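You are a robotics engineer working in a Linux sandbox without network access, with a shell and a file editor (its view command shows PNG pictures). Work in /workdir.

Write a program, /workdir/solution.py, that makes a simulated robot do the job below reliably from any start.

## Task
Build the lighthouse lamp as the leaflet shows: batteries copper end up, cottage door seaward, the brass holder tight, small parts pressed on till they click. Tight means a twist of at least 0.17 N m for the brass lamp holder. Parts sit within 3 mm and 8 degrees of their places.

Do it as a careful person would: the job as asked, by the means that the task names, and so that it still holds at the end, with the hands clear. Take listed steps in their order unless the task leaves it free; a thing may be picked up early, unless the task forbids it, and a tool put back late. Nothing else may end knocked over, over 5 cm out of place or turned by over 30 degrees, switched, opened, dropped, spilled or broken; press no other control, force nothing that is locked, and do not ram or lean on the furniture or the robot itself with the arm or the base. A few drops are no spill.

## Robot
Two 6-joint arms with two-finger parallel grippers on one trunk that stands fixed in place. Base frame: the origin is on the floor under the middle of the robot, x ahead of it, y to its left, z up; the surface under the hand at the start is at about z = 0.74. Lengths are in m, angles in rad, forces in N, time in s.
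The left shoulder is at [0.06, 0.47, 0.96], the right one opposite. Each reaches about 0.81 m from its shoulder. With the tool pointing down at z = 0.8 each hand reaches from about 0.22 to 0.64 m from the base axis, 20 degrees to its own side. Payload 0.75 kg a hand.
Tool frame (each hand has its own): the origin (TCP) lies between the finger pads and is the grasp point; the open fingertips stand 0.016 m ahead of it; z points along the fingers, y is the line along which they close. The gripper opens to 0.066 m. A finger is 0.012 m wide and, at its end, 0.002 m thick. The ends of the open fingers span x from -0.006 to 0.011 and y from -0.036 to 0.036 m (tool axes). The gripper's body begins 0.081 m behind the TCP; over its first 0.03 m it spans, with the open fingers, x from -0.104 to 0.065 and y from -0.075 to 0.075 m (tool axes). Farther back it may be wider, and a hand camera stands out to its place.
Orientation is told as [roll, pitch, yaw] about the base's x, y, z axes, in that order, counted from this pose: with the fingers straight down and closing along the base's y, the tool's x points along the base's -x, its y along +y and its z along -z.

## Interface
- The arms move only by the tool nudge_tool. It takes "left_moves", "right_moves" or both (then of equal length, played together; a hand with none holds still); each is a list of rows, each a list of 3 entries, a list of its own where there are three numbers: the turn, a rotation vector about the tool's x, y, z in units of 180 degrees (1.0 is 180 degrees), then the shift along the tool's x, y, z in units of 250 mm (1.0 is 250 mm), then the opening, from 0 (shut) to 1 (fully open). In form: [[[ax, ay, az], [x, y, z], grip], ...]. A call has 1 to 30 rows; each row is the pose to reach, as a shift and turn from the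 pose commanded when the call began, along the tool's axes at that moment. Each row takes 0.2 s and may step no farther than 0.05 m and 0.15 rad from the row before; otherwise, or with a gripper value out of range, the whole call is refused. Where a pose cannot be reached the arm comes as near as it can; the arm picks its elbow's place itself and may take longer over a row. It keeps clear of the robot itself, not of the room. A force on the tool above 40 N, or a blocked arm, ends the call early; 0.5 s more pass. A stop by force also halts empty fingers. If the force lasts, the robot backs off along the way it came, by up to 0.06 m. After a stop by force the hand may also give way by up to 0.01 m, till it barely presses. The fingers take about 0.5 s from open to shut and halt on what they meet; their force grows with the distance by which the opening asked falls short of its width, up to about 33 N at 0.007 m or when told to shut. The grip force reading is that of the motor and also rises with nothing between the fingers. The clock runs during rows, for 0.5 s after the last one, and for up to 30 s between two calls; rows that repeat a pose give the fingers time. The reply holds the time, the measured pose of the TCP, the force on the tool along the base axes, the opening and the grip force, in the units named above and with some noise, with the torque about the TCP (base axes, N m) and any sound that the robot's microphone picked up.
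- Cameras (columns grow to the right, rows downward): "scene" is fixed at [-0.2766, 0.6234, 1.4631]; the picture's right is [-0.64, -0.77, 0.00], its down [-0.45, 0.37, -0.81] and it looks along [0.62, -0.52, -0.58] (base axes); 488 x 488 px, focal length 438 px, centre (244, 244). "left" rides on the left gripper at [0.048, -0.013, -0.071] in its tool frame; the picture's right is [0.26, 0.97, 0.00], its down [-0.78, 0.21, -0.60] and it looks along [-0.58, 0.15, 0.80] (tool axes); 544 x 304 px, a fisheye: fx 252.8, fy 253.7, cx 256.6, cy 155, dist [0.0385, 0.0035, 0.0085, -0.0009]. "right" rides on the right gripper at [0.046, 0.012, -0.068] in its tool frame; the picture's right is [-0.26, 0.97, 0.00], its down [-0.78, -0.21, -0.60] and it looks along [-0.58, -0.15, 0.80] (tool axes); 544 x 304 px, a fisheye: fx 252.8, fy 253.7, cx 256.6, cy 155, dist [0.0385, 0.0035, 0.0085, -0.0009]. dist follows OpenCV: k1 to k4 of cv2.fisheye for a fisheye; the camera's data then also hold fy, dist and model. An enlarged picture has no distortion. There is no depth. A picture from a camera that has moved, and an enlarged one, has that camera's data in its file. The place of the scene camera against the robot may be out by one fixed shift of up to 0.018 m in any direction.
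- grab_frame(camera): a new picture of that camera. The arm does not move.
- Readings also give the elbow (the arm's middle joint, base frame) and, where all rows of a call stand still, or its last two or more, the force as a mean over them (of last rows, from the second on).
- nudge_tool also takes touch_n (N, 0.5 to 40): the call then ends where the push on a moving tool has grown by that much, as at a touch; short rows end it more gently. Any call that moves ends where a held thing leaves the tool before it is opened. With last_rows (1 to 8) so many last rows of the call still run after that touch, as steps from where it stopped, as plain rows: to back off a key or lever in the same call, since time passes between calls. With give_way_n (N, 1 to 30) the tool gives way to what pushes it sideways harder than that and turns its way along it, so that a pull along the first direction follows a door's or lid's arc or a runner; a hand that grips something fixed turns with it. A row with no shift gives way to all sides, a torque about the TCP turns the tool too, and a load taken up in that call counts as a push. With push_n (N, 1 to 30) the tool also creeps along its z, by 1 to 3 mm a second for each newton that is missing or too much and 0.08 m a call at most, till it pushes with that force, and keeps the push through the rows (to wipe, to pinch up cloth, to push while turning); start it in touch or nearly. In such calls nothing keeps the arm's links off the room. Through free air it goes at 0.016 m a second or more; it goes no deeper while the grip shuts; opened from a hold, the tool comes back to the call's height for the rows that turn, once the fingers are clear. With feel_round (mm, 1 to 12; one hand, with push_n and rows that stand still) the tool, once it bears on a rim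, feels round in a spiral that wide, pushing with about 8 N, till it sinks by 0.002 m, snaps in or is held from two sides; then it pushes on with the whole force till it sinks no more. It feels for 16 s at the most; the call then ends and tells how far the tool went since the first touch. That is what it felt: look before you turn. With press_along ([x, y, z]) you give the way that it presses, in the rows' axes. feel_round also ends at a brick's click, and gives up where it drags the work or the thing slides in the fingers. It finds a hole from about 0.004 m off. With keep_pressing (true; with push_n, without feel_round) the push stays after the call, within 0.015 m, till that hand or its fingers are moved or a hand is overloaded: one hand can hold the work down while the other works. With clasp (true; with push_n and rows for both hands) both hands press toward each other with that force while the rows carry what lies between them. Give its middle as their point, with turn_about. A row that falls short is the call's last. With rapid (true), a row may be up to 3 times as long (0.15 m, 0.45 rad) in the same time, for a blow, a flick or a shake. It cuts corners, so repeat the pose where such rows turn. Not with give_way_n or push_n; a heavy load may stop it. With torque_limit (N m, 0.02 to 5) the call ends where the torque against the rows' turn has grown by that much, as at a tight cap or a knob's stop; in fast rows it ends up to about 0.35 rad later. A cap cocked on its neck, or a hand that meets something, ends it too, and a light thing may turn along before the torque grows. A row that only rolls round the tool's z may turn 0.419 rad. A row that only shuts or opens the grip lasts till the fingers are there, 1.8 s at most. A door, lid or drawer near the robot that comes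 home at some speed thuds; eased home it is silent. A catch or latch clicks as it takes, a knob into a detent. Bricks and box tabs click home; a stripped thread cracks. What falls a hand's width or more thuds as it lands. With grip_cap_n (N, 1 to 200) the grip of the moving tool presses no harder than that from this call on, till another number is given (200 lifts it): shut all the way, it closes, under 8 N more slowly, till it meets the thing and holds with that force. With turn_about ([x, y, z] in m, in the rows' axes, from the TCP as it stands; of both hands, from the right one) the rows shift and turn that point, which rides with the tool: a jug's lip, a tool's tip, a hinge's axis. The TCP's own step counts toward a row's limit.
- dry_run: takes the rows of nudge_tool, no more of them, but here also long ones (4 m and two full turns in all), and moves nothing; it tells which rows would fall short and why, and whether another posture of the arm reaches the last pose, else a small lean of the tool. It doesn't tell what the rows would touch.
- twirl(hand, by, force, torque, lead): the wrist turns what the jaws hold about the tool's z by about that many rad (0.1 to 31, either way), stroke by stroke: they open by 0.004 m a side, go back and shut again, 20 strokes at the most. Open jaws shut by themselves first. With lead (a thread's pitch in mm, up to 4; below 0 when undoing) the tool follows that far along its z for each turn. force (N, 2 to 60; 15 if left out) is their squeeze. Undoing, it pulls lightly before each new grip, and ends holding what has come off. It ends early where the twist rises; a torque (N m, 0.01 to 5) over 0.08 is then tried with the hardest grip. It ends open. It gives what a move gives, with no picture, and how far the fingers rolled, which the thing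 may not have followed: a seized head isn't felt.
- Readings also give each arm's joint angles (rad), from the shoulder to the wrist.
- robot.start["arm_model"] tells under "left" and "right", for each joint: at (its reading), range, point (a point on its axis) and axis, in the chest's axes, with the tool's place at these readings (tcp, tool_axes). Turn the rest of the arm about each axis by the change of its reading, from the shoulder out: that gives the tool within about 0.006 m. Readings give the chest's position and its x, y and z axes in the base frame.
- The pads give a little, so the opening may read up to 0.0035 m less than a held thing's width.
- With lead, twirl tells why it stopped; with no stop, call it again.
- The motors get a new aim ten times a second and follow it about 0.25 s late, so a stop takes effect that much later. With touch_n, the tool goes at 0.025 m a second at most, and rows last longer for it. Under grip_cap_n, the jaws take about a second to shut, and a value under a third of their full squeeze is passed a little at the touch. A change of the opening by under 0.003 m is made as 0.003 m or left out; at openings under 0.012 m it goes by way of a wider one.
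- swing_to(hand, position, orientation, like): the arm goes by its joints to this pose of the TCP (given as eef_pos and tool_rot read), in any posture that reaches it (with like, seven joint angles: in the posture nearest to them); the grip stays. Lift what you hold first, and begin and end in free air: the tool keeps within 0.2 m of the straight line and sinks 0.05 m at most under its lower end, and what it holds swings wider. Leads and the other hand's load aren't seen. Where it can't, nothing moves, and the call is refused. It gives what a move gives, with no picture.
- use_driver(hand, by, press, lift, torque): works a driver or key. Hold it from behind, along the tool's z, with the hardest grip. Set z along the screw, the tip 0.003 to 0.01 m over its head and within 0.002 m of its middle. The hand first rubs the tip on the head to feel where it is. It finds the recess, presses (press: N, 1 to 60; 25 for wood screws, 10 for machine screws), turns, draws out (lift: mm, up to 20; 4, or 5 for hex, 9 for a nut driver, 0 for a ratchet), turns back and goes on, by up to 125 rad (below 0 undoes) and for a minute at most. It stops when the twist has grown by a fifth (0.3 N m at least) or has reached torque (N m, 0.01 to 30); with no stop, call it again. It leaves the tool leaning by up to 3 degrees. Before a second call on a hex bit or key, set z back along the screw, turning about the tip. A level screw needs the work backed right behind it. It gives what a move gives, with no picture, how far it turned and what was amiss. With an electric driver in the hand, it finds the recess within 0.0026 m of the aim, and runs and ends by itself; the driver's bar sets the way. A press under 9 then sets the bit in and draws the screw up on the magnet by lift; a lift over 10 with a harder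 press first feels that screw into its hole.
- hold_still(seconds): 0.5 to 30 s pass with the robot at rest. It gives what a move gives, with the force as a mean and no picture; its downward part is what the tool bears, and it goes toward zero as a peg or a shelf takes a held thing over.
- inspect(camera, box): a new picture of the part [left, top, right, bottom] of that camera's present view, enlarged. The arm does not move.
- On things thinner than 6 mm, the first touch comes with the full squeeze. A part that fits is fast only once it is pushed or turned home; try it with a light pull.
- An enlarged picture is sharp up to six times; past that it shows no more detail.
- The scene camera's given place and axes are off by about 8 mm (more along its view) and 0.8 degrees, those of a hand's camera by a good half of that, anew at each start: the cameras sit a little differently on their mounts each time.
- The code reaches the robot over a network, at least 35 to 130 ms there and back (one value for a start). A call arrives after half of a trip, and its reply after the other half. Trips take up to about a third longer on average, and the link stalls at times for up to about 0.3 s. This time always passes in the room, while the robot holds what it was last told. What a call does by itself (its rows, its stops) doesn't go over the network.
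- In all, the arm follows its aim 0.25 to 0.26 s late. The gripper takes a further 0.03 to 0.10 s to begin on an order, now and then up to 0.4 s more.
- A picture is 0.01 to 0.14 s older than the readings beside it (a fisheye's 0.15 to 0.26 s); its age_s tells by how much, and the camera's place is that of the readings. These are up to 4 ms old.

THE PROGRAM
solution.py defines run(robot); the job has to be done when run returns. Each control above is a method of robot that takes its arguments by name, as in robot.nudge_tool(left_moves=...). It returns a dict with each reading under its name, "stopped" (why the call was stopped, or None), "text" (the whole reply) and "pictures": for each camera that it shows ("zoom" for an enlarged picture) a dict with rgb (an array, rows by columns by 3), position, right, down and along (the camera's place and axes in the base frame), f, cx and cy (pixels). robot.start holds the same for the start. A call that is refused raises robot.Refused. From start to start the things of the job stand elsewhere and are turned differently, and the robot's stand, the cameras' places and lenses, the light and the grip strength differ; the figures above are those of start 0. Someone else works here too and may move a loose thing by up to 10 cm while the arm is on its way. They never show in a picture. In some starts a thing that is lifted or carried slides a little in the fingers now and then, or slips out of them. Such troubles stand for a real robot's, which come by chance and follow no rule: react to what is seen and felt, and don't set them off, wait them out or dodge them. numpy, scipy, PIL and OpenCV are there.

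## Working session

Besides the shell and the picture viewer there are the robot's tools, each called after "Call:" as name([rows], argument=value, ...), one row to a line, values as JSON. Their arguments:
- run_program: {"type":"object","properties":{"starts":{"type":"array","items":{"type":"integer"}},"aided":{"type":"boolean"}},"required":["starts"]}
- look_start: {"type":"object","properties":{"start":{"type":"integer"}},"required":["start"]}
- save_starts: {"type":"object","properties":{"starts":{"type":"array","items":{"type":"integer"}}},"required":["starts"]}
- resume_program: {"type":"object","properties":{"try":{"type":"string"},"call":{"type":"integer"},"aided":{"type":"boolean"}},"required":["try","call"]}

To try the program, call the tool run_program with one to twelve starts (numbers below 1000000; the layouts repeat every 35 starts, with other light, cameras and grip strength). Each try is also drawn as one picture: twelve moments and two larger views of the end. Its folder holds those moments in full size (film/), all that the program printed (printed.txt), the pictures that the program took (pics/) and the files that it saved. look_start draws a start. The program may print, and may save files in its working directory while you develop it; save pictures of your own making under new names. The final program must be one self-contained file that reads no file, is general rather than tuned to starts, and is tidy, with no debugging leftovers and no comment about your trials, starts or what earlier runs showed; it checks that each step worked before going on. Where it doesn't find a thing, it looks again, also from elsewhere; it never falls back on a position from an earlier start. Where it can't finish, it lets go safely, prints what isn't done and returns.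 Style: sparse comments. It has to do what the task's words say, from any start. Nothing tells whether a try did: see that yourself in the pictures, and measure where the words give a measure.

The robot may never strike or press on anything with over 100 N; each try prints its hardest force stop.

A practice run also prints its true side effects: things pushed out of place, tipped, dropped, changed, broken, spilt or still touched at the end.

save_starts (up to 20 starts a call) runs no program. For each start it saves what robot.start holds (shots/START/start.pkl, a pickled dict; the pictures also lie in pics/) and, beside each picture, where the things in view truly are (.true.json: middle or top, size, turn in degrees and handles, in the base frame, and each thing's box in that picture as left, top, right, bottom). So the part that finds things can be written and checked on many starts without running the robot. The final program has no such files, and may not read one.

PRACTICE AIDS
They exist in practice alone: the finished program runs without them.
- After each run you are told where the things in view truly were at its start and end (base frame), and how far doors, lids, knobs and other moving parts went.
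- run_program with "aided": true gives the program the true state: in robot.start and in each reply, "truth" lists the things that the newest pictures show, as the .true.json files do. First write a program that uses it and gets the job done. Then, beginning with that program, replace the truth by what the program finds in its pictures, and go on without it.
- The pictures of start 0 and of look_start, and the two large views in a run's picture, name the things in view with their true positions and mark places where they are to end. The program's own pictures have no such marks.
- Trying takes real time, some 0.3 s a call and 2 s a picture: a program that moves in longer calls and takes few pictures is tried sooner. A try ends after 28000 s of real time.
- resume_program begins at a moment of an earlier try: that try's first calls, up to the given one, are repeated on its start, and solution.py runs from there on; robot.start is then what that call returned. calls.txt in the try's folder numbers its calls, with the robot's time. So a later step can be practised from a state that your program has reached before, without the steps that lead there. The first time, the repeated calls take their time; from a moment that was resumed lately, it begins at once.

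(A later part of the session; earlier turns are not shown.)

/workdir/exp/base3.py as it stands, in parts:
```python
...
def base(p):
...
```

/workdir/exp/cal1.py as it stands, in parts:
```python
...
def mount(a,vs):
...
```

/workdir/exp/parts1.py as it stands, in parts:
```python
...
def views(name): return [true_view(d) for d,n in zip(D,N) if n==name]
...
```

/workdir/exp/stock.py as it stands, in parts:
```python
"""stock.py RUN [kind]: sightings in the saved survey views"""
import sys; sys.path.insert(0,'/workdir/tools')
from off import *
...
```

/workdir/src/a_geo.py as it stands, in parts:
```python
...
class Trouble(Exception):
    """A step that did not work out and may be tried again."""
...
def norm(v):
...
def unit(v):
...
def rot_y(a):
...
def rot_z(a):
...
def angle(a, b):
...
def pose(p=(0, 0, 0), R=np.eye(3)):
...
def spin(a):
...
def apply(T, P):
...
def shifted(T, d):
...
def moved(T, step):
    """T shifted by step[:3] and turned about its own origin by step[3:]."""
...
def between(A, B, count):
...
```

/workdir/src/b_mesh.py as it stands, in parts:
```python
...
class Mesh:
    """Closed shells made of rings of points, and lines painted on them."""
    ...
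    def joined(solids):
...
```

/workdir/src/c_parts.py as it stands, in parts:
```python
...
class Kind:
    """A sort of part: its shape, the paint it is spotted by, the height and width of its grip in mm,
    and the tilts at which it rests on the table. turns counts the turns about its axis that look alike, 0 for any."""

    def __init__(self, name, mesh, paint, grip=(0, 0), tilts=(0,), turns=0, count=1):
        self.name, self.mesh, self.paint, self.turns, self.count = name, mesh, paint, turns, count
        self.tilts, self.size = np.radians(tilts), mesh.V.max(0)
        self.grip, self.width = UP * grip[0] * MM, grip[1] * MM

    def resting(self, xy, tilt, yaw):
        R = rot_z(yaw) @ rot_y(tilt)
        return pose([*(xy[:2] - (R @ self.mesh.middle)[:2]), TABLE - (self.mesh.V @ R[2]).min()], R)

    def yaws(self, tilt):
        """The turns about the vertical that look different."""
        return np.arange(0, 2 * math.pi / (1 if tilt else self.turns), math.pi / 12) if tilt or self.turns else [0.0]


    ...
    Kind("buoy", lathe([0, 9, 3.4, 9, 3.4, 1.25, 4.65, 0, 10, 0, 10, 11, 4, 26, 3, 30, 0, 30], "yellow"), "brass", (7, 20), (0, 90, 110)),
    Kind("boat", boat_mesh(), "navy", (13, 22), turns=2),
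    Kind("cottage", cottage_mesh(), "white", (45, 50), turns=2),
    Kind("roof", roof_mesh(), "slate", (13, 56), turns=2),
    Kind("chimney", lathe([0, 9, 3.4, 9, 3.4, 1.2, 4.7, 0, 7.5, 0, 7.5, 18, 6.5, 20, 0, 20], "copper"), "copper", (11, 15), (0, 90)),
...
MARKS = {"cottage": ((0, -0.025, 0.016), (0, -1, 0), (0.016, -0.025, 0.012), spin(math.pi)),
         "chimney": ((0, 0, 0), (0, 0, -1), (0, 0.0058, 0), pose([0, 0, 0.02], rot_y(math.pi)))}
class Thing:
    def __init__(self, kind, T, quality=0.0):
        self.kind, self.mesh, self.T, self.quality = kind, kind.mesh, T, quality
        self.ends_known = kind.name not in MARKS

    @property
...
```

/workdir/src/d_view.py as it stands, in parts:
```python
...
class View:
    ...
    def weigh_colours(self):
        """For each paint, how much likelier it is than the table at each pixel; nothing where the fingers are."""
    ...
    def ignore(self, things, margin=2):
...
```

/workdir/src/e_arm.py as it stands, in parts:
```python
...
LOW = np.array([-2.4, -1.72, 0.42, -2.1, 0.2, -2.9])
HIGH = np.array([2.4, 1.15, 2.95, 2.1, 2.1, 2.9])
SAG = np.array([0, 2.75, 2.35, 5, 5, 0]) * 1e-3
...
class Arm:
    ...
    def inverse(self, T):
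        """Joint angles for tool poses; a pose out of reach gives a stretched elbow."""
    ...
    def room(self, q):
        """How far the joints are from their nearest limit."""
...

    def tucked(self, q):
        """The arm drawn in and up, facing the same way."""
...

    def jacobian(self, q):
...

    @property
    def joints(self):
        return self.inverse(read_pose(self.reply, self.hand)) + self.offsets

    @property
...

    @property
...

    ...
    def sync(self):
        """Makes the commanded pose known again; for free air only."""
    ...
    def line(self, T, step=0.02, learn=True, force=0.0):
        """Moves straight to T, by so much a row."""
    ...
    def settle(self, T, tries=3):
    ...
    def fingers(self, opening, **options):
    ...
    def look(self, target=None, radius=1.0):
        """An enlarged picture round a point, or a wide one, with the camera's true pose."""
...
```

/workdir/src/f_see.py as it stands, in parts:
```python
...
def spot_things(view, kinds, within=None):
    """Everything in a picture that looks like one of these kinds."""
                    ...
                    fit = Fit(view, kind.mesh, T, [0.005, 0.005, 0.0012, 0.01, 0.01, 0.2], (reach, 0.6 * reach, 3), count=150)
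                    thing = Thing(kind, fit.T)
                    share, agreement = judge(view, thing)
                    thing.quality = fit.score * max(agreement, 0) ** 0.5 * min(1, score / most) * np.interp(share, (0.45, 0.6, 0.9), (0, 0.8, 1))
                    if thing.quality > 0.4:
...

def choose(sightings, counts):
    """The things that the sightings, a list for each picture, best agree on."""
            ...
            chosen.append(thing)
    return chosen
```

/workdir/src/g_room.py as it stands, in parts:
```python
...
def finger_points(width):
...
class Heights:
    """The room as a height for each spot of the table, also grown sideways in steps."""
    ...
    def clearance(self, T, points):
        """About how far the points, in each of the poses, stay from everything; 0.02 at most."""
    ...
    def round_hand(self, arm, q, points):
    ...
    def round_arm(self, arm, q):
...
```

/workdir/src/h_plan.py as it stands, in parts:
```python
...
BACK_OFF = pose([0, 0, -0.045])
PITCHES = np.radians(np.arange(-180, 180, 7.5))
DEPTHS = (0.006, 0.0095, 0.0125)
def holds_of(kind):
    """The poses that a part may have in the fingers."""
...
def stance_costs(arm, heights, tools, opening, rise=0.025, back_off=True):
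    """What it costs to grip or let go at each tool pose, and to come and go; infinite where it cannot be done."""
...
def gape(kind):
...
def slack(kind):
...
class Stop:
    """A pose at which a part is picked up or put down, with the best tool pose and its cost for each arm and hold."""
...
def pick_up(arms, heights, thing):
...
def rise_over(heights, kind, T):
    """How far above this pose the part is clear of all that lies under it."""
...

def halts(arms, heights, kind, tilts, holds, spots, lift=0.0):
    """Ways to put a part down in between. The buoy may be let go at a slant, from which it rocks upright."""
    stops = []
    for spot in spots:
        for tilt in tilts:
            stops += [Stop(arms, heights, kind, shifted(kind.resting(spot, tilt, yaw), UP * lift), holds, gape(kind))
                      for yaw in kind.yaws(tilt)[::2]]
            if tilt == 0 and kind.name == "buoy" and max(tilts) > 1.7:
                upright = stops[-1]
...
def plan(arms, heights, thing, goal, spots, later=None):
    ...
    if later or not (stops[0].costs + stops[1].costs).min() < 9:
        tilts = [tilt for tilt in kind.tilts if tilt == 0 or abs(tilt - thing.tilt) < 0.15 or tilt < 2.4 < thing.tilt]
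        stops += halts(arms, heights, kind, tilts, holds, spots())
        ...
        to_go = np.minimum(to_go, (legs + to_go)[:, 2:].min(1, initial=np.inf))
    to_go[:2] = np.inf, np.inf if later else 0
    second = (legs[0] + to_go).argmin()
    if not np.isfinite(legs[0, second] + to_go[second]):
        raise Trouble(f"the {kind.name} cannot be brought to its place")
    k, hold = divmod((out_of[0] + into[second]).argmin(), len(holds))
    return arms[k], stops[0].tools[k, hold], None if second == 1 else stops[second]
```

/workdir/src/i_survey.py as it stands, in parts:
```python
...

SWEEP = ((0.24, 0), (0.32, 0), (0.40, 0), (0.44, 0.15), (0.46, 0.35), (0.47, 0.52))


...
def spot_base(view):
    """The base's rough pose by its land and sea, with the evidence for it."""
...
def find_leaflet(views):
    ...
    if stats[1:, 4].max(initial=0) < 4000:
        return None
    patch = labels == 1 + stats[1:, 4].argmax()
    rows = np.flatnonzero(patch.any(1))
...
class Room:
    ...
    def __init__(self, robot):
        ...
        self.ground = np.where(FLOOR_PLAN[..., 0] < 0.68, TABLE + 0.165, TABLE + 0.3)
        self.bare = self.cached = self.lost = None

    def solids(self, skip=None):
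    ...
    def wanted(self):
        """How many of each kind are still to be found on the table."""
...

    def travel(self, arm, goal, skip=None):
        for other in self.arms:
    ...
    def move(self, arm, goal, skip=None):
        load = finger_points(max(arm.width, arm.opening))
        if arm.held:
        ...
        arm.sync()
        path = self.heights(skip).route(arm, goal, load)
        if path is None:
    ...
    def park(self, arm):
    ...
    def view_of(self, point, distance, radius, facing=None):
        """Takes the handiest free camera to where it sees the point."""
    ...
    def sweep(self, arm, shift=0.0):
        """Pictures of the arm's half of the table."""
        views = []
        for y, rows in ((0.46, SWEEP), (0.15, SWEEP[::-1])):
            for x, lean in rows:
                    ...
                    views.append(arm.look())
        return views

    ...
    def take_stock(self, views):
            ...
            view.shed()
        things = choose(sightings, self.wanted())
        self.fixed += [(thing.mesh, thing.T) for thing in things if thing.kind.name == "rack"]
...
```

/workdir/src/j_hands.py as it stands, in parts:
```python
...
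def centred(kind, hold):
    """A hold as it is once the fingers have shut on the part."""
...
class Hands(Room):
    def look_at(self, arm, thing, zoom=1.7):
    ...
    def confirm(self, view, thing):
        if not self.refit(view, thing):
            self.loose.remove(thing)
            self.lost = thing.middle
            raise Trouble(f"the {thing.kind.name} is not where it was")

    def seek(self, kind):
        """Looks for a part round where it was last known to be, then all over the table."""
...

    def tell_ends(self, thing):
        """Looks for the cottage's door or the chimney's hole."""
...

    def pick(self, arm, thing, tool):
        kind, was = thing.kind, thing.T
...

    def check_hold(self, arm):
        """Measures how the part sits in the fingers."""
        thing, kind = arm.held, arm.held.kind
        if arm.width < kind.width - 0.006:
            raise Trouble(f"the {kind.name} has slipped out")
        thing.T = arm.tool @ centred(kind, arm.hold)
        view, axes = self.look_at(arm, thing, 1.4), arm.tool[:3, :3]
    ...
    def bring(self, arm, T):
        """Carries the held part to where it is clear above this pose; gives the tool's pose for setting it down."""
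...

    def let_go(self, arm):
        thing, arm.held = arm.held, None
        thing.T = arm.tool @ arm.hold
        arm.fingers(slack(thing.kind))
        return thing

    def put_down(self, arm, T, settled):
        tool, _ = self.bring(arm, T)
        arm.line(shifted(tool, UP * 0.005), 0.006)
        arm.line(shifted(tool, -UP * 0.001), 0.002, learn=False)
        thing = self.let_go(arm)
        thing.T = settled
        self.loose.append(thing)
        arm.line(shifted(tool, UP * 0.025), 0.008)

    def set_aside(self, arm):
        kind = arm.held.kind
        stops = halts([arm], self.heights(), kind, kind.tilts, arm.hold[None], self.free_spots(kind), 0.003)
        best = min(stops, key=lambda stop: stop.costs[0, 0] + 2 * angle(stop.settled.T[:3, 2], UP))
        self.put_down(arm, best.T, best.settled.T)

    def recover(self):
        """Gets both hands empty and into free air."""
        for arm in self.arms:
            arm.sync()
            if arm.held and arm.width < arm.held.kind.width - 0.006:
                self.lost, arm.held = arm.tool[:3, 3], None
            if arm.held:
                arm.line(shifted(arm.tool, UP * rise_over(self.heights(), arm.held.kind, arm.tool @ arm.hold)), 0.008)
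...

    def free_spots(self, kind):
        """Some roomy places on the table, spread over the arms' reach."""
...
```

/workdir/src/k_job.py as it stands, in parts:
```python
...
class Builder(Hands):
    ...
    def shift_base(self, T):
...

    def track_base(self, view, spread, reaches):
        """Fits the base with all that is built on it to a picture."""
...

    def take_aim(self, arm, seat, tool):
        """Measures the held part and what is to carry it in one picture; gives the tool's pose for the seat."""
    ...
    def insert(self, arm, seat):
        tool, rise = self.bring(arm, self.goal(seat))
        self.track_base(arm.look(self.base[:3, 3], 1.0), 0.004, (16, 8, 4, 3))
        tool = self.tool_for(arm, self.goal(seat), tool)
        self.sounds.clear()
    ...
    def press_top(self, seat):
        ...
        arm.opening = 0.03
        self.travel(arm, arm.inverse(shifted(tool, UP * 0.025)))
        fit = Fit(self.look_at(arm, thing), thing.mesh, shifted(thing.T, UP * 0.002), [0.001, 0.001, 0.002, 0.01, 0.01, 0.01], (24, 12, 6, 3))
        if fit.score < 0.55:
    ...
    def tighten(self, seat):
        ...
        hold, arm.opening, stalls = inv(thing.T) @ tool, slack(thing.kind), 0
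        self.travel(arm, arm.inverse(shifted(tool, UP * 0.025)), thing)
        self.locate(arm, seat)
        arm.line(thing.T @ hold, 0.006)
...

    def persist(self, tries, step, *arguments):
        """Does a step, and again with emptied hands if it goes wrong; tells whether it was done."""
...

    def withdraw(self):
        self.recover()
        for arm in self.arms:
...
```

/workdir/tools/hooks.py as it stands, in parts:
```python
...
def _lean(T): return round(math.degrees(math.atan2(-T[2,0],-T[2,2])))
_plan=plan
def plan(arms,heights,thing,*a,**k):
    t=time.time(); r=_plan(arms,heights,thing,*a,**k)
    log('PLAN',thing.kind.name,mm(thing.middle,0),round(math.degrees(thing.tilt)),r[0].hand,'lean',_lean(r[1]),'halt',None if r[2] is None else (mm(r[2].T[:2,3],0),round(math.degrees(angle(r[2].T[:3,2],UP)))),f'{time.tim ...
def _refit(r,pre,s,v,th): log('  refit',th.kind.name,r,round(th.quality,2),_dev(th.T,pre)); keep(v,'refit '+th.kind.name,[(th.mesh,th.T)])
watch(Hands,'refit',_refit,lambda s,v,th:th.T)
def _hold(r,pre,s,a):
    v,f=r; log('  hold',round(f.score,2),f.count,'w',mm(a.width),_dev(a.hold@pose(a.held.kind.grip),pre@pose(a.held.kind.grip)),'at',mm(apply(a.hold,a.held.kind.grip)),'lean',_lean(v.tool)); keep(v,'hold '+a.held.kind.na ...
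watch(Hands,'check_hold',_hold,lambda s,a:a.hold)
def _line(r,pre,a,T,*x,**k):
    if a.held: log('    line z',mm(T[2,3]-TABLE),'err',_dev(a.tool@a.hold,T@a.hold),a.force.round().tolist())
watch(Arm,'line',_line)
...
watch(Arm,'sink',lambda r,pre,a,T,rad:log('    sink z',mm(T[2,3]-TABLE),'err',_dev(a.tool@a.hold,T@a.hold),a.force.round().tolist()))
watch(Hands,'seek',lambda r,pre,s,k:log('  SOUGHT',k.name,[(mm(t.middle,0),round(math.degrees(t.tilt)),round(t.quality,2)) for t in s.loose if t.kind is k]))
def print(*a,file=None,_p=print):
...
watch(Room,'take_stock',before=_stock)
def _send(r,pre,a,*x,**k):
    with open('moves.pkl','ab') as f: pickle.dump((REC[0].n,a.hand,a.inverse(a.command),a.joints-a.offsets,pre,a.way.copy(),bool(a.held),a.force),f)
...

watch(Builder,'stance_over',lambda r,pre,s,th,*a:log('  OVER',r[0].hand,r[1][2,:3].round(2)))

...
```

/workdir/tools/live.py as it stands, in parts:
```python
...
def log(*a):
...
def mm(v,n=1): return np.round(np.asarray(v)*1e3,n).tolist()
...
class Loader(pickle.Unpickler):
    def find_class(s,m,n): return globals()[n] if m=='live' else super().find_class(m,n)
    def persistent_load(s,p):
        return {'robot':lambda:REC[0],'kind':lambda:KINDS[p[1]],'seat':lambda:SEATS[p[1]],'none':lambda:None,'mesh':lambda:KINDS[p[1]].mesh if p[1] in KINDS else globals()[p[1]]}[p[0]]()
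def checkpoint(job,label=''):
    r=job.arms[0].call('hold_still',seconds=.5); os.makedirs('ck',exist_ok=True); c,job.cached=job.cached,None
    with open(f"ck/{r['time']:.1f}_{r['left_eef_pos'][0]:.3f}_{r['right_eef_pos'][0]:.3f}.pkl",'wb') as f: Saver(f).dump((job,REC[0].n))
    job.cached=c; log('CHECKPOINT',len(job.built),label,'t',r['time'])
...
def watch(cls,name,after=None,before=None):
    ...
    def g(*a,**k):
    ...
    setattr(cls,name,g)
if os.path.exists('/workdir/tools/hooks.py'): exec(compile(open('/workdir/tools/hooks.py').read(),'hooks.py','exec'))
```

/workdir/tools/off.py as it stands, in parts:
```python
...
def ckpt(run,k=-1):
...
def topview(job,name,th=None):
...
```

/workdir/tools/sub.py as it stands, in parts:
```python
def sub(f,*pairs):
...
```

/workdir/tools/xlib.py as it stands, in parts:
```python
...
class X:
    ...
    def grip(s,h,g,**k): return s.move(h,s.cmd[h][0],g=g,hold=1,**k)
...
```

View /workdir/v/g.png

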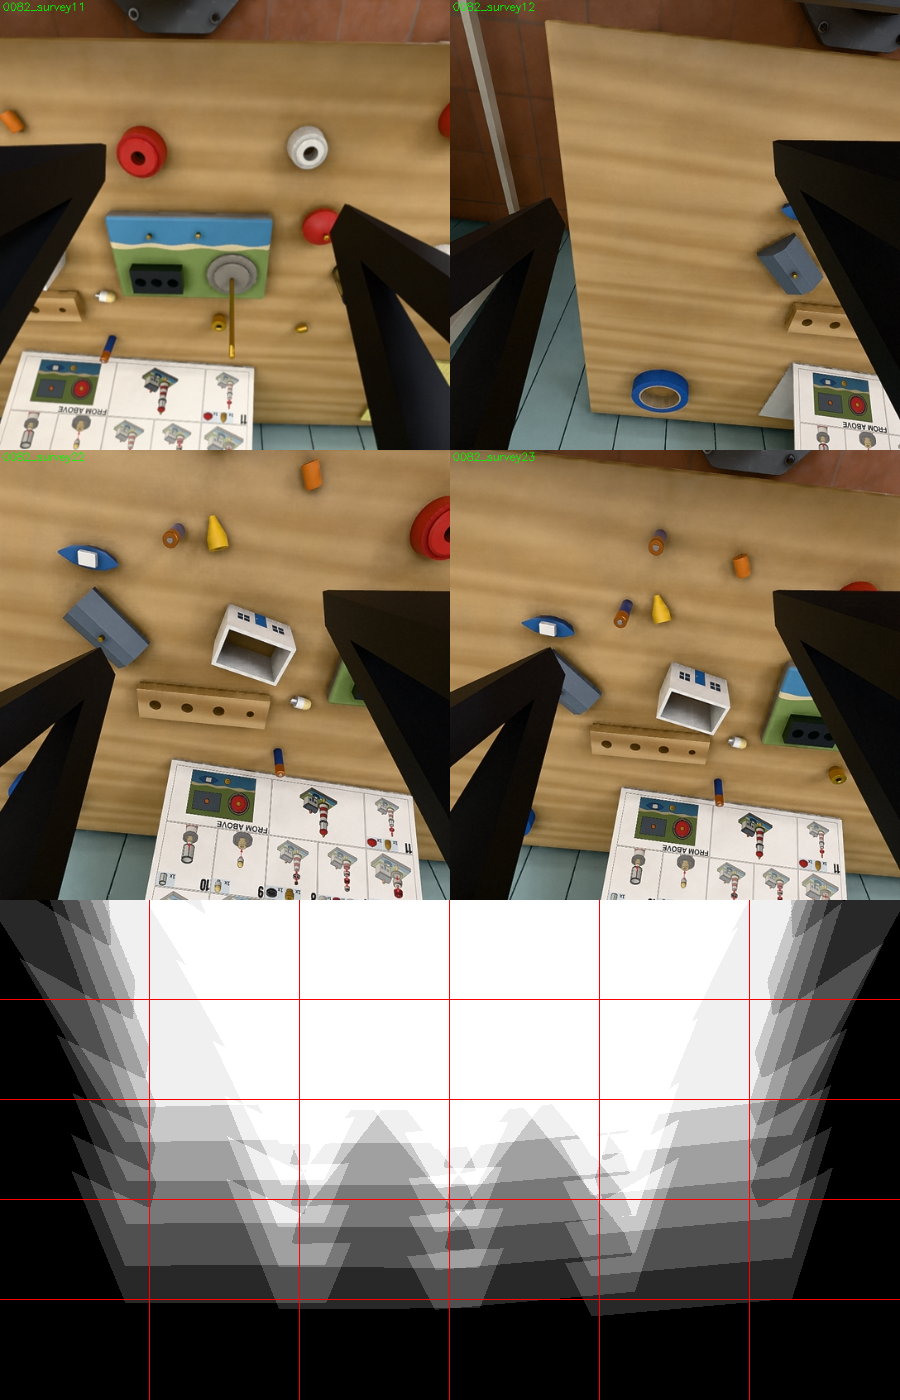

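```bash
cd /workdir && python3 - <<'E'
import re,glob
wide=[];close=[]
for f in glob.glob('runs/038_start*/log.txt')+glob.glob('runs/03[0-7]_start*/log.txt'):
    L=open(f).read().split('\n'); 
    for i,l in enumerate(L):
        m=re.match(r'(\d+)\s+base ([\d.]+) (\d+) (\[.*?\]) (\[.*?\])',l)
        if m:
            prev=L[i-1]
            iswide=any(x.startswith(f"{int(m[1]):04d}_site") for x in [p.split('/')[-1] for p in glob.glob(f[:-7]+'views/*site*')])
            (wide if iswide else close).append((float(m[2]),int(m[3]),eval(m[4]),eval(m[5])[2],f.split('/')[1],m[1]))
for n,w in (('wide',wide),('close',close)):
    print(n,len(w)); 
    for r in sorted(w)[:8]: print('  ',r)
    print('  biggest'); 
    for r in sorted(w,key=lambda r:-abs(r[2][0])-abs(r[2][1]))[:5]: print('  ',r)
    print('  min count',sorted(r[1] for r in w)[:8])
E
```

```text
wide 86
   (0.0, 0, [0.0, 0.0, 0.0], 0.0, '038_start4', '711')
   (0.0, 0, [0.0, 0.0, 0.0], 0.0, '038_start6', '671')
   (0.0, 0, [0.0, 0.0, 0.0], 0.0, '038_start6', '791')
   (0.6, 143, [0.5, -0.8, 1.2], 1.4, '031_start5', '565')
   (0.63, 112, [2.8, 0.5, 0.1], 2.1, '032_start5', '678')
   (0.64, 109, [0.3, 0.7, 0.2], 0.4, '032_start5', '695')
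   (0.64, 111, [0.2, 0.2, 0.0], 0.3, '032_start5', '686')
   (0.65, 8, [1.9, -1.0, -0.1], -0.9, '036_start5', '818')
  biggest
   (0.63, 112, [2.8, 0.5, 0.1], 2.1, '032_start5', '678')
   (0.69, 155, [1.2, -1.7, -0.5], -0.3, '038_start1', '303')
   (0.65, 8, [1.9, -1.0, -0.1], -0.9, '036_start5', '818')
   (0.84, 203, [0.2, 2.3, 0.4], 0.5, '035_start5', '753')
   (0.82, 272, [-2.1, 0.3, -0.2], -1.8, '030_start5', '510')
  min count [0, 0, 0, 8, 11, 16, 31, 34]
close 81
   (0.0, 0, [0.0, 0.0, 0.0], 0.0, '036_start5', '820')
   (0.0, 0, [0.0, 0.0, 0.0], 0.0, '038_start4', '713')
   (0.0, 0, [0.0, 0.0, 0.0], 0.0, '038_start4', '813')
   (0.0, 0, [0.0, 0.0, 0.0], 0.0, '038_start6', '314')
   (0.0, 0, [0.0, 0.0, 0.0], 0.0, '038_start6', '673')
   (0.0, 0, [0.0, 0.0, 0.0], 0.0, '038_start6', '793')
   (0.59, 58, [0.3, 0.3, -1.0], -0.6, '030_start5', '541')
   (0.64, 11, [-0.1, -0.4, -0.1], -0.1, '038_start4', '434')
  biggest
   (0.77, 52, [1.9, -0.6, -0.3], -0.5, '038_start4', '744')
   (0.87, 139, [0.9, 1.4, 0.7], 0.3, '038_start1', '369')
   (0.77, 64, [1.8, 0.5, 1.3], 1.1, '034_start5', '567')
   (0.72, 56, [1.3, 0.5, 0.5], 0.9, '035_start5', '778')
   (0.79, 24, [1.5, 0.2, -0.3], -0.3, '038_start4', '773')
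  min count [0, 0, 0, 0, 0, 0, 11, 13]
```

```bash
cd /workdir && cp -r src src_038 && cat tools/sub.py && cat > /tmp/e1.py <<'E'
import sys; sys.path.insert(0,'/workdir/tools')
from sub import sub
sub('e_arm.py','HIGH = np.array([2.4, 1.15,','HIGH = np.array([2.4, 1.225,',
'''    @property
    def force(self):
        return np.array(self.reply.get(self.hand + "_mean force", self.reply[self.hand + "_force"]))
''','''    @property
    def empty(self):
        return self.width < (self.opening + 0.006 if self.opening else 0.0008)
''')
sub('c_parts.py',
'''    and the tilts at which it rests on the table. turns counts the turns about its axis that look alike, 0 for any."""

    def __init__(self, name, mesh, paint, grip=(0, 0), tilts=(0,), turns=0, count=1):''',
'''    and the tilts at which it rests on the table. turns counts the turns about its axis that look alike, 0 for any.
    lugs are further points at which it can be taken just to move it."""

    def __init__(self, name, mesh, paint, grip=(0, 0), tilts=(0,), turns=0, count=1, lugs=()):''',
'''        self.grip, self.width = UP * grip[0] * MM, grip[1] * MM
''','''        self.grip, self.width = UP * grip[0] * MM, grip[1] * MM
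        self.lugs = np.array([self.grip, mesh.middle, *(np.array(lug) * MM for lug in lugs)])
''',
'(13, 22), turns=2)','(13, 22), turns=2, lugs=[(0, 0, 21)])',
'(45, 50), turns=2)','(45, 50), turns=2, lugs=[(37, 0, 54), (-37, 0, 54)])',
'(13, 56), turns=2)','(13, 56), turns=2, lugs=[(0, 0, 36)])',
'''        self.ends_known = kind.name not in MARKS
''','''        self.ends_known, self.hauled, self.eye, self.lay = kind.name not in MARKS, False, None, T
''')
sub('f_see.py',
'''                    thing = Thing(kind, fit.T)
''','''                    thing = Thing(kind, fit.T)
                    thing.eye = view.T[:3, 3]
''',
('def choose(sightings, counts):','    return chosen'),
'''def choose(sightings, counts, refuted):
    """The things that the sightings, a list for each picture, best agree on; less trust goes to refuted ones."""
    def same(a, b):
        return a.kind is b.kind and norm(a.middle - b.middle) < 0.016

    def votes(thing):
        total = sum(max([other.quality ** 6 for other in things if same(thing, other)] + [0]) for things in sightings)
        return (total + 0.5 * thing.quality ** 6) * 0.1 ** sum(same(thing, other) for other in refuted)

    def apart(thing, other):
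        off_sight = norm(np.cross(other.middle - thing.eye, unit(thing.middle - thing.eye)))
        return off_sight > 0.012 and norm((other.middle - thing.middle)[:2]) > 0.8 * (other.kind.size[1] + thing.kind.size[1]) + 0.004

    chosen = []
    for thing in sorted((thing for things in sightings for thing in things), key=votes, reverse=True):
        if sum(other.kind is thing.kind for other in chosen) < counts[thing.kind] and all(apart(thing, other) for other in chosen):
            chosen.append(thing)
''')
E
tail -5 src/f_see.py | cat -A | tail -4
```

```text
def sub(f,*pairs):
    f='/workdir/src/'+f if '/' not in f else f; s=open(f).read()
    for a,b in zip(pairs[::2],pairs[1::2]):
        if isinstance(a,tuple):
            i=s.index(a[0]); j=s.index(a[1],i+1) if a[1] else len(s); s=s[:i]+b+s[j:]
        else:
            assert s.count(a)==1,(f,a,s.count(a)); s=s.replace(a,b)
    open(f,'w').write(s)
            chosen.append(thing)$
    return chosen$
$
$
```

```bash
cd /workdir && python3 /tmp/e1.py && cat > /tmp/e2.py <<'E'
import sys; sys.path.insert(0,'/workdir/tools')
from sub import sub
sub('h_plan.py',
('def halts(','    stops = []'),
'''def halts(arms, heights, kind, tilts, holds, spots):
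    """Ways to put a part down in between. The buoy may be let go at a slant, from which it rocks upright."""
''',
'''            stops += [Stop(arms, heights, kind, shifted(kind.resting(spot, tilt, yaw), UP * lift), holds, gape(kind))
                      for yaw in kind.yaws(tilt)[::2]]
''','''            stops += [Stop(arms, heights, kind, kind.resting(spot, tilt, yaw), holds, gape(kind)) for yaw in kind.yaws(tilt)[::2]]
''',
('def plan(','        tilts = [tilt'),
'''def plan(arms, heights, thing, goal, spots):
    """The first leg of the cheapest way to the goal, if there is one: the arm, its tool pose, and where to put the part down first."""
    kind, holds = thing.kind, holds_of(thing.kind)
    shallow = 40 * (holds @ [*kind.grip, 1])[:, 2]
    stops = [pick_up(arms, heights, thing), Stop(arms, heights, kind, goal, holds, slack(kind), rise_over(heights, kind, goal), False)]
    if not all(np.isfinite(stop.costs.min()) for stop in stops):
        return None
    if not (stops[0].costs + stops[1].costs).min() < 9:
''',
'np.inf, np.inf if later else 0','np.inf, 0',
'''        raise Trouble(f"the {kind.name} cannot be brought to its place")
''','''        return None
''',
'''None if second == 1 else stops[second]
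''','''None if second == 1 else stops[second]


def rough_grip(arms, heights, thing):
    """The cheapest grip of any sort on a part, if there is one: the arm, its tool pose and the opening. The heights include the part."""
    R = rot_z(np.radians(np.arange(0, 360, 10)))[:, None] @ rot_y(PITCHES[np.abs(PITCHES) < 1.1]) @ DOWN_TOOL
    tools = np.array([pose(lug, R) @ pose([-0.004, 0, -depth]) for lug in apply(thing.T, thing.kind.lugs) for depth in DEPTHS]).reshape(-1, 4, 4)
    askew = np.sin(2 * np.arcsin(np.clip(tools[:, :3, 1] @ thing.T[:3, 0 if thing.kind.turns else 2], -1, 1))) ** 2
    extra, options = 3 * askew + 100 * tools[:, 2, 3], []
    for opening in (0.026, 0.034, 0.042, 0.05, 0.058, OPEN):
        wide = heights.clearance(tools, finger_points(opening - 0.01 * (opening < OPEN))) > 0.001
        for arm in arms if wide.any() else ():
            costs = stance_costs(arm, heights, tools[wide], opening) + extra[wide] + 40 * opening
            options.append((costs.min(), arm, tools[wide][costs.argmin()], opening))
        tools, extra = tools[~wide], extra[~wide]
    best = min(options, key=lambda option: option[0], default=[np.inf])
    return best[1:] if np.isfinite(best[0]) else None
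''')
sub('i_survey.py',
'''SWEEP = ((0.24, 0), (0.32, 0), (0.40, 0), (0.44, 0.15), (0.46, 0.35), (0.47, 0.52))
''','''# The right hand's x, y, lean and turn for the pictures of its half of the table; the left hand's are mirrored.
SWEEP = ((0.26, -0.55, 0, 1.4), (0.24, -0.46, 0, 0), (0.32, -0.46, 0, 0), (0.40, -0.46, 0, 0), (0.44, -0.46, 0.15, 0), (0.46, -0.46, 0.35, 0),
         (0.47, -0.46, 0.52, 0), (0.47, -0.15, 0.52, 0), (0.46, -0.15, 0.35, 0), (0.44, -0.15, 0.15, 0), (0.40, -0.15, 0, 0),
         (0.32, -0.15, 0, 0), (0.24, -0.15, 0, 0), (0.26, -0.2, 0, 1.4), (0.26, -0.1, 0, -1.4), (0.26, -0.35, 0, -1.4))
''',
'''        self.bare = self.cached = self.lost = None
''','''        self.bare, self.cached, self.lost, self.refuted = None, None, None, []
''',
('    def travel(self','        load = finger_points'),
'''    def travel(self, arm, goal):
        for other in self.arms:
            if other is not arm:
                self.park(other)
        self.move(arm, goal)

    def move(self, arm, goal):
''',
'self.heights(skip).route','self.heights().route',
('        for y, rows in ((0.46','        return views'),
'''        for x, y, lean, turn in SWEEP:
            R = rot_y(-lean) @ rot_z(-(turn + 0.26) * arm.side) @ DOWN_TOOL
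            q = arm.inverse(pose([x + shift / 3, (shift - y) * arm.side, 1.04], R))
            if arm.room(q) > 0 and self.heights().round_arm(arm, q) > 0.015:
                self.travel(arm, q)
                views.append(arm.look())
''',
'choose(sightings, self.wanted())','choose(sightings, self.wanted(), self.refuted)')
sub('j_hands.py',
'''            self.loose.remove(thing)
            self.lost = thing.middle
''','''            self.loose.remove(thing)
            self.refuted.append(thing)
            self.lost = thing.middle
''',
('    def seek(self','    def tell_ends'),
'''    def missing(self):
        return [kind for kind, count in self.wanted().items() if kind.width and sum(thing.kind is kind for thing in self.loose) < count]

    def seek(self, kind):
        """Looks for missing parts round where one was last known to be, then all over the table."""
        lost, self.lost = self.lost, None
        for shift in ((0, 0), (-0.05, 0.09), (-0.05, -0.09)) if lost is not None else ():
            if self.missing():
                view = self.view_of(np.array([*(lost[:2] + shift), TABLE]), 0.27, 1.0)
                view.weigh_colours()
                view.ignore(self.solids())
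                paints = {other.paint for other in self.missing()}
                for thing in choose([spot_things(view, [other for other in KINDS.values() if other.paint in paints])], self.wanted(), []):
                    if thing.kind in self.missing() and thing.quality > 0.6:
                        self.loose.append(thing)
        if self.missing() and (self.sweeps < 2 or lost is not None or not any(thing.kind is kind for thing in self.loose)):
            self.sweeps += 1
            self.take_stock([view for arm in self.arms for view in self.sweep(arm, 0.06 * math.sin(2.4 * self.sweeps))])
        if not any(thing.kind is kind for thing in self.loose):
            raise Trouble(f"the {kind.name} is not to be found")

''',
('    def pick(self','    def check_hold'),
'''    def close_in(self, arm, thing, tool, opening, squeeze):
        """Shuts the fingers on a part, as it is seen from close by; gives the tool's pose for that."""
        kind, was, arm.opening = thing.kind, thing.T, opening
        self.travel(arm, arm.inverse(tool @ BACK_OFF))
        self.confirm(self.look_at(arm, thing), thing)
        change = gap(thing.T @ pose(kind.grip), was @ pose(kind.grip))
        if norm(change[:3]) > 0.008 or norm(change[3:]) > 0.2:
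            raise Trouble(f"the {kind.name} has moved")
        tool = thing.T @ inv(was) @ tool
        arm.line(tool @ pose([0, 0, -0.014]), 0.012)
        arm.line(tool, 0.005)
        arm.settle(tool)
        arm.fingers(squeeze)
        if arm.empty or squeeze and arm.width > kind.width + 0.003:
            arm.fingers(opening)
            arm.line(tool @ BACK_OFF)
            raise Trouble(f"the {kind.name} was missed")
        arm.held, arm.hold, thing.lay = thing, inv(arm.tool) @ thing.T, thing.T
        self.loose.remove(thing)
        arm.line(shifted(tool, UP * rise_over(self.heights(), kind, thing.T)), 0.008)

    def pick(self, arm, thing, tool):
        self.close_in(arm, thing, tool, gape(thing.kind), thing.kind.width - 0.012)
        arm.hold = centred(thing.kind, arm.hold)
        self.check_hold(arm)

    def haul(self, thing):
        """Moves a part as it lies to a roomy spot, by whatever grip reaches it; tells whether there was one."""
        grip = rough_grip(self.arms, self.heights(), thing)
        if grip:
            arm, tool, opening = grip
            self.close_in(arm, thing, tool, opening, 0)
            self.unload(arm)
            thing.hauled = True
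            self.confirm(self.look_at(arm, thing, 2.5), thing)
        return bool(grip)

    def unload(self, arm):
        """Puts the held part down as it lay, away from there and from the lamp."""
        thing, heights = arm.held, self.heights()
        was = apply(thing.lay, thing.mesh.middle)
        lay = shifted(thing.lay, -was * (1, 1, 0)) if was[2] < TABLE + thing.mesh.radius else thing.kind.resting(UP * 0, thing.kind.tilts[0], 0)
        spots = np.array(self.free_spots(thing.kind))
        turned = shifted(spin(np.radians(np.arange(0, 360, 15))) @ lay, spots[:, None] * (1, 1, 0))
        crowded = sum(40 * np.maximum(reach - np.linalg.norm((spots - point)[:, :2], axis=1), 0) for point, reach in ((was, 0.15), (self.base[:3, 3], 0.28)))
        for lift in (0.0005, 0.004, 0.008):
            tools = shifted(turned, UP * lift) @ inv(arm.hold)
            costs = stance_costs(arm, heights, tools, min(arm.width + 0.014, OPEN)) + crowded[:, None]
            if np.isfinite(costs.min()):
                break
        else:
            raise Trouble(f"there is no room for the {thing.kind.name}")
        best = np.unravel_index(costs.argmin(), costs.shape)
        self.travel(arm, arm.inverse(shifted(tools[best], UP * 0.025)))
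        self.set_down(arm, tools[best], turned[best])
        arm.line(shifted(tools[best] @ BACK_OFF, UP * 0.01))

''',
'''        if arm.width < kind.width - 0.006:
            raise Trouble(f"the {kind.name} has slipped out")
''','''        if arm.empty:
            raise Trouble(f"the {kind.name} has slipped out")
''',
('    def let_go(','    def free_spots'),
'''    def let_go(self, arm):
        thing, arm.held = arm.held, None
        thing.T = arm.tool @ arm.hold
        arm.fingers(slack(thing.kind) if arm.opening else arm.width + 0.014)
        return thing

    def set_down(self, arm, tool, settled):
        arm.line(shifted(tool, UP * 0.005), 0.006)
        arm.line(shifted(tool, -UP * 0.001), 0.002, learn=False)
        thing = self.let_go(arm)
        thing.T = settled
        self.loose.append(thing)
        arm.line(shifted(tool, UP * 0.025), 0.008)

    def free_hands(self):
        """Gets both hands empty and into free air."""
        for arm in self.arms:
            arm.sync()
            if arm.held and arm.empty:
                self.lost, arm.held = arm.tool[:3, 3], None
            if arm.held:
                arm.line(shifted(arm.tool, UP * rise_over(self.heights(), arm.held.kind, arm.tool @ arm.hold)), 0.008)
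                self.unload(arm)
            elif self.heights().round_hand(arm, arm.joints, finger_points(arm.width)) < 0.008:
                arm.fingers(max(arm.opening, arm.width + 0.008))
                arm.line(shifted(arm.tool, UP * 0.03), 0.008, learn=False)

''')
sub('j_hands.py','as it is seen from close by; gives the tool\'s pose for that."""','as it is seen from close by, and lifts it."""')
sub('k_job.py',
('    def track_base(','    def take_aim'),
'''    def track_base(self, view, spread, reaches, rough=None):
        """Fits the base with all that is built on it to a picture."""
        lamp = Mesh.joined([(BASE, np.eye(4))] + [(thing.mesh, inv(self.base) @ thing.T) for thing in self.built.values()])
        view.blockers = view.blockers[:1] + [(thing.mesh, thing.T) for thing in [view.arm.held, *self.loose] if thing]
        fit = Fit(view, lamp, self.base if rough is None else rough, [spread, spread, 0.0004, 0.002, 0.002, 2 * spread], reaches)
        if fit.score > 0.6 and fit.count > 50:
            self.shift_base(fit.T)
        return fit

    def check_base(self):
        """Looks at the lamp with a free camera, and finds it anew if it has been moved."""
        for distance in (0.25, 0.32):
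            view = self.view_of(self.base[:3, 3] + UP * 0.03, distance, 0.2)
            if self.track_base(view, 0.004, (12, 6, 3, 3)).score > 0.6:
                return
            view.weigh_colours()
            evidence, T = spot_base(view)
            if evidence > 200 and self.track_base(view, 0.02, (24, 16, 10, 6, 3, 3), T).score > 0.6:
                return
        raise Trouble("the base is not to be seen")

    def fetch(self, seat):
        """Gets a part for this seat into a hand that can bring it there."""
        self.seek(seat.kind)
        goal = self.goal(seat)
        thing = min((thing for thing in self.loose if thing.kind is seat.kind), key=lambda thing: norm(thing.middle - goal[:3, 3]))
        for _ in range(8):
            if not thing.ends_known:
                self.tell_ends(thing)
            leg = plan(self.arms, self.heights(thing), thing, goal, lambda: self.free_spots(seat.kind))
            if leg is None:
                self.make_way(thing, goal)
                continue
            arm, tool, halt = leg
            self.pick(arm, thing, tool)
            if halt is None:
                return arm
            self.set_down(arm, self.bring(arm, halt.T)[0], halt.settled.T)
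        raise Trouble(f"the {seat.kind.name} does not come into a good grip")

    def make_way(self, thing, goal):
        """Hauls a part that no proper grip brings to its goal, or else what is nearest to the part or the goal."""
        def distance(other):
            return min(norm((other.middle - point)[:2]) for point in (thing.middle, goal[:3, 3]))

        if not any(self.haul(other) for other in sorted(self.loose, key=distance) if not other.hauled and distance(other) < 0.2):
            self.loose.remove(thing)
            self.refuted.append(thing)
            raise Trouble(f"the {thing.kind.name} cannot be brought to its place")

    def clear_ahead(self):
        """Moves out the parts that the growing lamp would put out of reach."""
        for k, seat in enumerate(SEATS):
            lamp = [(other.kind.mesh, self.base @ other.T) for other in SEATS[:k] if other not in self.built]
            for thing in [thing for thing in self.loose if thing.kind is seat.kind and not thing.hauled]:
                if lamp and norm(thing.middle - self.base[:3, 3]) < 0.3:
                    now, later = (pick_up(self.arms, Heights(self.ground, self.solids(thing) + more), thing).costs.min() for more in ([], lamp))
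                    if later > min(now + 1.5, 20):
                        self.haul(thing)

''',
'''        self.track_base(arm.look(self.base[:3, 3], 1.0), 0.004, (16, 8, 4, 3))
''','''        fit = self.track_base(arm.look(self.base[:3, 3], 1.0), 0.004, (16, 8, 4, 3))
        if fit.score < 0.5 and fit.count > 25:
            raise Trouble("the base is not where it was")
''',
'UP * 0.025)), thing)\n        self.locate','UP * 0.025)))\n        self.locate',
'''    def persist(self''','''    def recover(self):
        self.free_hands()
        if self.base is not None:
            self.check_base()

    def persist(self''',
'''    def withdraw(self):
        self.recover()''','''    def withdraw(self):
        self.free_hands()''')
sub('/workdir/tools/hooks.py',
('def plan(arms','def _refit'),
'''def plan(arms,heights,thing,*a,**k):
    t=time.time(); r=_plan(arms,heights,thing,*a,**k)
    log('PLAN',thing.kind.name,mm(thing.middle,0),round(math.degrees(thing.tilt)),*(('NONE',) if r is None else (r[0].hand,'lean',_lean(r[1]),'halt',None if r[2] is None else (mm(r[2].T[:2,3],0),round(math.degrees(angle(r[2].T[:3,2],UP)))))),f'{time.time()-t:.1f}s'); return r
_rough=rough_grip
def rough_grip(arms,heights,thing):
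    t=time.time(); r=_rough(arms,heights,thing)
    log('HAUL',thing.kind.name,mm(thing.middle,0),round(math.degrees(thing.tilt)),r and (r[0].hand,'lean',_lean(r[1]),'closing',(r[1][:3,1]@thing.T[:3,:3]).round(2),'at',mm(apply(inv(thing.T)@r[1],[.004,0,.0161]),0),r[2]),f'{time.time()-t:.1f}s'); return r
Arm.force=property(lambda s:np.array(s.reply.get(s.hand + "_mean force", s.reply[s.hand + "_force"])))
watch(Hands,'unload',before=lambda s,a:log('  UNLOAD',a.held.kind.name,'w',mm(a.width)))
''',
"""watch(Hands,'seek',lambda r,pre,s,k:log('  SOUGHT',k.name,[(mm(t.middle,0),round(math.degrees(t.tilt)),round(t.quality,2)) for t in s.loose if t.kind is k]))""",
"""watch(Hands,'seek',lambda r,pre,s,k:pre and log('  SOUGHT',[(t.kind.name,mm(t.middle,0),round(math.degrees(t.tilt)),round(t.quality,2)) for t in s.loose if t.kind in pre],'missing',[k.name for k in s.missing()]),lambda s,k:s.missing())""",
('def _send(','watch(Builder,\'stance_over'),'')
sub('/workdir/tools/live.py',"def find_class(s,m,n): return globals()[n] if m=='live' else super().find_class(m,n)",
"""def find_class(s,m,n): return globals()[n] if m=='live' else super().find_class(m,n)
    def load(s):
        job,n=super().load(); job.__dict__.setdefault('refuted',[])
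        for t in [*job.loose,*job.built.values()]:
            for k,v in dict(hauled=False,eye=None,lay=t.T).items(): t.__dict__.setdefault(k,v)
        return job,n""")
E
python3 /tmp/e2.py && cat > exp/haul.py <<'E'
import sys; sys.path.insert(0,'/workdir/tools')
from off import *
LOG[0]=sys.stdout
for s,name in ((0,'buoy'),(1,'bulb'),(2,'chimney'),(3,'battery'),(7,'battery'),(8,'boat')):
    job=ckpt(f'038_start{s}'); seat=[x for x in SEATS if x.kind.name==name and x not in job.built][0]
    for th in [t for t in job.loose if t.kind.name==name][:1]:
        print(s,name,pick_up(job.arms,job.heights(th),th).costs.min(1))
        plan(job.arms,job.heights(th),th,job.goal(seat),lambda:job.free_spots(th.kind)); rough_grip(job.arms,job.heights(),th)
for arm in job.arms:
    for x, y, lean, turn in SWEEP:
        R = rot_y(-lean) @ rot_z(-(turn + 0.26) * arm.side) @ DOWN_TOOL
        q = arm.inverse(pose([x, - y * arm.side, 1.04], R))
        if turn or x<.25: print(arm.hand,x,y,turn,round(arm.room(q),2),job.heights().round_arm(arm,q),(R@arm.mount[:3,2]).round(2),q.round(2))
E
python3 exp/haul.py
```

```text
0 buoy [   inf 3.4305]
0 PLAN buoy [562.0, -46.0, 748.0] 90 right lean 53 halt ([420.0, -470.0], 0) 1.8s
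0 HAUL buoy [562.0, -46.0, 748.0] 90 ('right', 'lean', -30, 'closing', array([-0.  ,  0.99,  0.16]), 'at', [3.0, 0.0, 13.0], 0.034) 0.4s
1 bulb [inf inf]
0 PLAN bulb [539.0, -11.0, 746.0] 90 NONE 0.1s
0 HAUL bulb [539.0, -11.0, 746.0] 90 None 0.3s
2 chimney [inf inf]
0 PLAN chimney [644.0, -234.0, 747.0] 90 NONE 0.1s
0 HAUL chimney [644.0, -234.0, 747.0] 90 ('right', 'lean', -15, 'closing', array([ 0.  , -0.16,  0.99]), 'at', [3.0, 1.0, 10.0], 0.042) 0.3s
3 battery [   inf 2.7959]
0 PLAN battery [754.0, -241.0, 765.0] 0 right lean 45 halt None 0.1s
0 HAUL battery [754.0, -241.0, 765.0] 0 ('right', 'lean', 45, 'closing', array([-0.27,  0.96, -0.  ]), 'at', [2.0, 1.0, 22.0], 0.034) 0.1s
7 battery [   inf 2.3401]
0 PLAN battery [646.0, -54.0, 764.0] 0 right lean 38 halt None 0.1s
0 HAUL battery [646.0, -54.0, 764.0] 0 ('right', 'lean', 45, 'closing', array([-0.38,  0.92,  0.01]), 'at', [2.0, 1.0, 22.0], 0.034) 0.2s
8 boat [inf inf]
0 PLAN boat [585.0, -67.0, 751.0] 1 NONE 0.0s
0 HAUL boat [585.0, -67.0, 751.0] 1 ('right', 'lean', -30, 'closing', array([-0.32, -0.95, -0.01]), 'at', [2.0, -1.0, 7.0], 0.042) 0.5s
left 0.26 -0.55 1.4 0.54 0.019999999552965164 [ 0.1  -0.59 -0.8 ] [ 0.38 -0.48  2.1   0.    1.52  2.04]
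left 0.24 -0.46 0 0.5 0.019999999552965164 [ 0.6 -0.  -0.8] [-0.06 -0.6   2.18  0.    1.56  0.2 ]
left 0.24 -0.15 0 0.55 0.019999999552965164 [ 0.6 -0.  -0.8] [-1.06  0.03  1.61  0.    1.51 -0.8 ]
left 0.26 -0.2 1.4 0.57 0.019999999552965164 [ 0.1  -0.59 -0.8 ] [-0.93 -0.08  1.73  0.    1.49  0.73]
left 0.26 -0.1 -1.4 0.49 0.019999999552965164 [ 0.1   0.59 -0.8 ] [-1.08  0.21  1.37  0.    1.57 -2.22]
left 0.26 -0.35 -1.4 0.55 0.019999999552965164 [ 0.1   0.59 -0.8 ] [-0.54 -0.42  2.05  0.    1.51 -1.68]
right 0.26 -0.55 1.4 0.6 0.019999999552965164 [ 0.1   0.58 -0.81] [-0.38 -0.48  2.1   0.    1.52 -2.04]
right 0.24 -0.46 0 0.55 0.019999999552965164 [ 0.59 -0.   -0.81] [ 0.06 -0.6   2.18  0.    1.56 -0.2 ]
right 0.24 -0.15 0 0.61 0.019999999552965164 [ 0.59 -0.   -0.81] [1.06 0.03 1.61 0.   1.51 0.8 ]
right 0.26 -0.2 1.4 0.63 0.019999999552965164 [ 0.1   0.58 -0.81] [ 0.93 -0.08  1.73  0.    1.49 -0.73]
right 0.26 -0.1 -1.4 0.55 0.019999999552965164 [ 0.1  -0.58 -0.81] [1.08 0.21 1.37 0.   1.57 2.22]
right 0.26 -0.35 -1.4 0.61 0.019999999552965164 [ 0.1  -0.58 -0.81] [ 0.54 -0.42  2.05  0.    1.51  1.68]
```

```bash
cd /workdir && cat > exp/ground.py <<'E'
import sys; sys.path.insert(0,'/workdir/tools')
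from off import *
ims=[]
for r in sys.argv[1:]:
    job=ckpt(r,0); im=topview(job,''); g=(job.ground>TABLE+.027).T[::-1,::-1][50:420,80:820]; im[g,2]=255; cv2.putText(im,r,(5,15),0,.5,(255,255,255)); ims.append(im)
cv2.imwrite('/workdir/v/g.png',np.vstack([np.hstack(ims[i:i+2]) for i in range(0,len(ims),2)]))
E
python3 exp/ground.py 038_start0 038_start1 038_start2 038_start3 038_start4 038_start8
```

```text
(no output)
```

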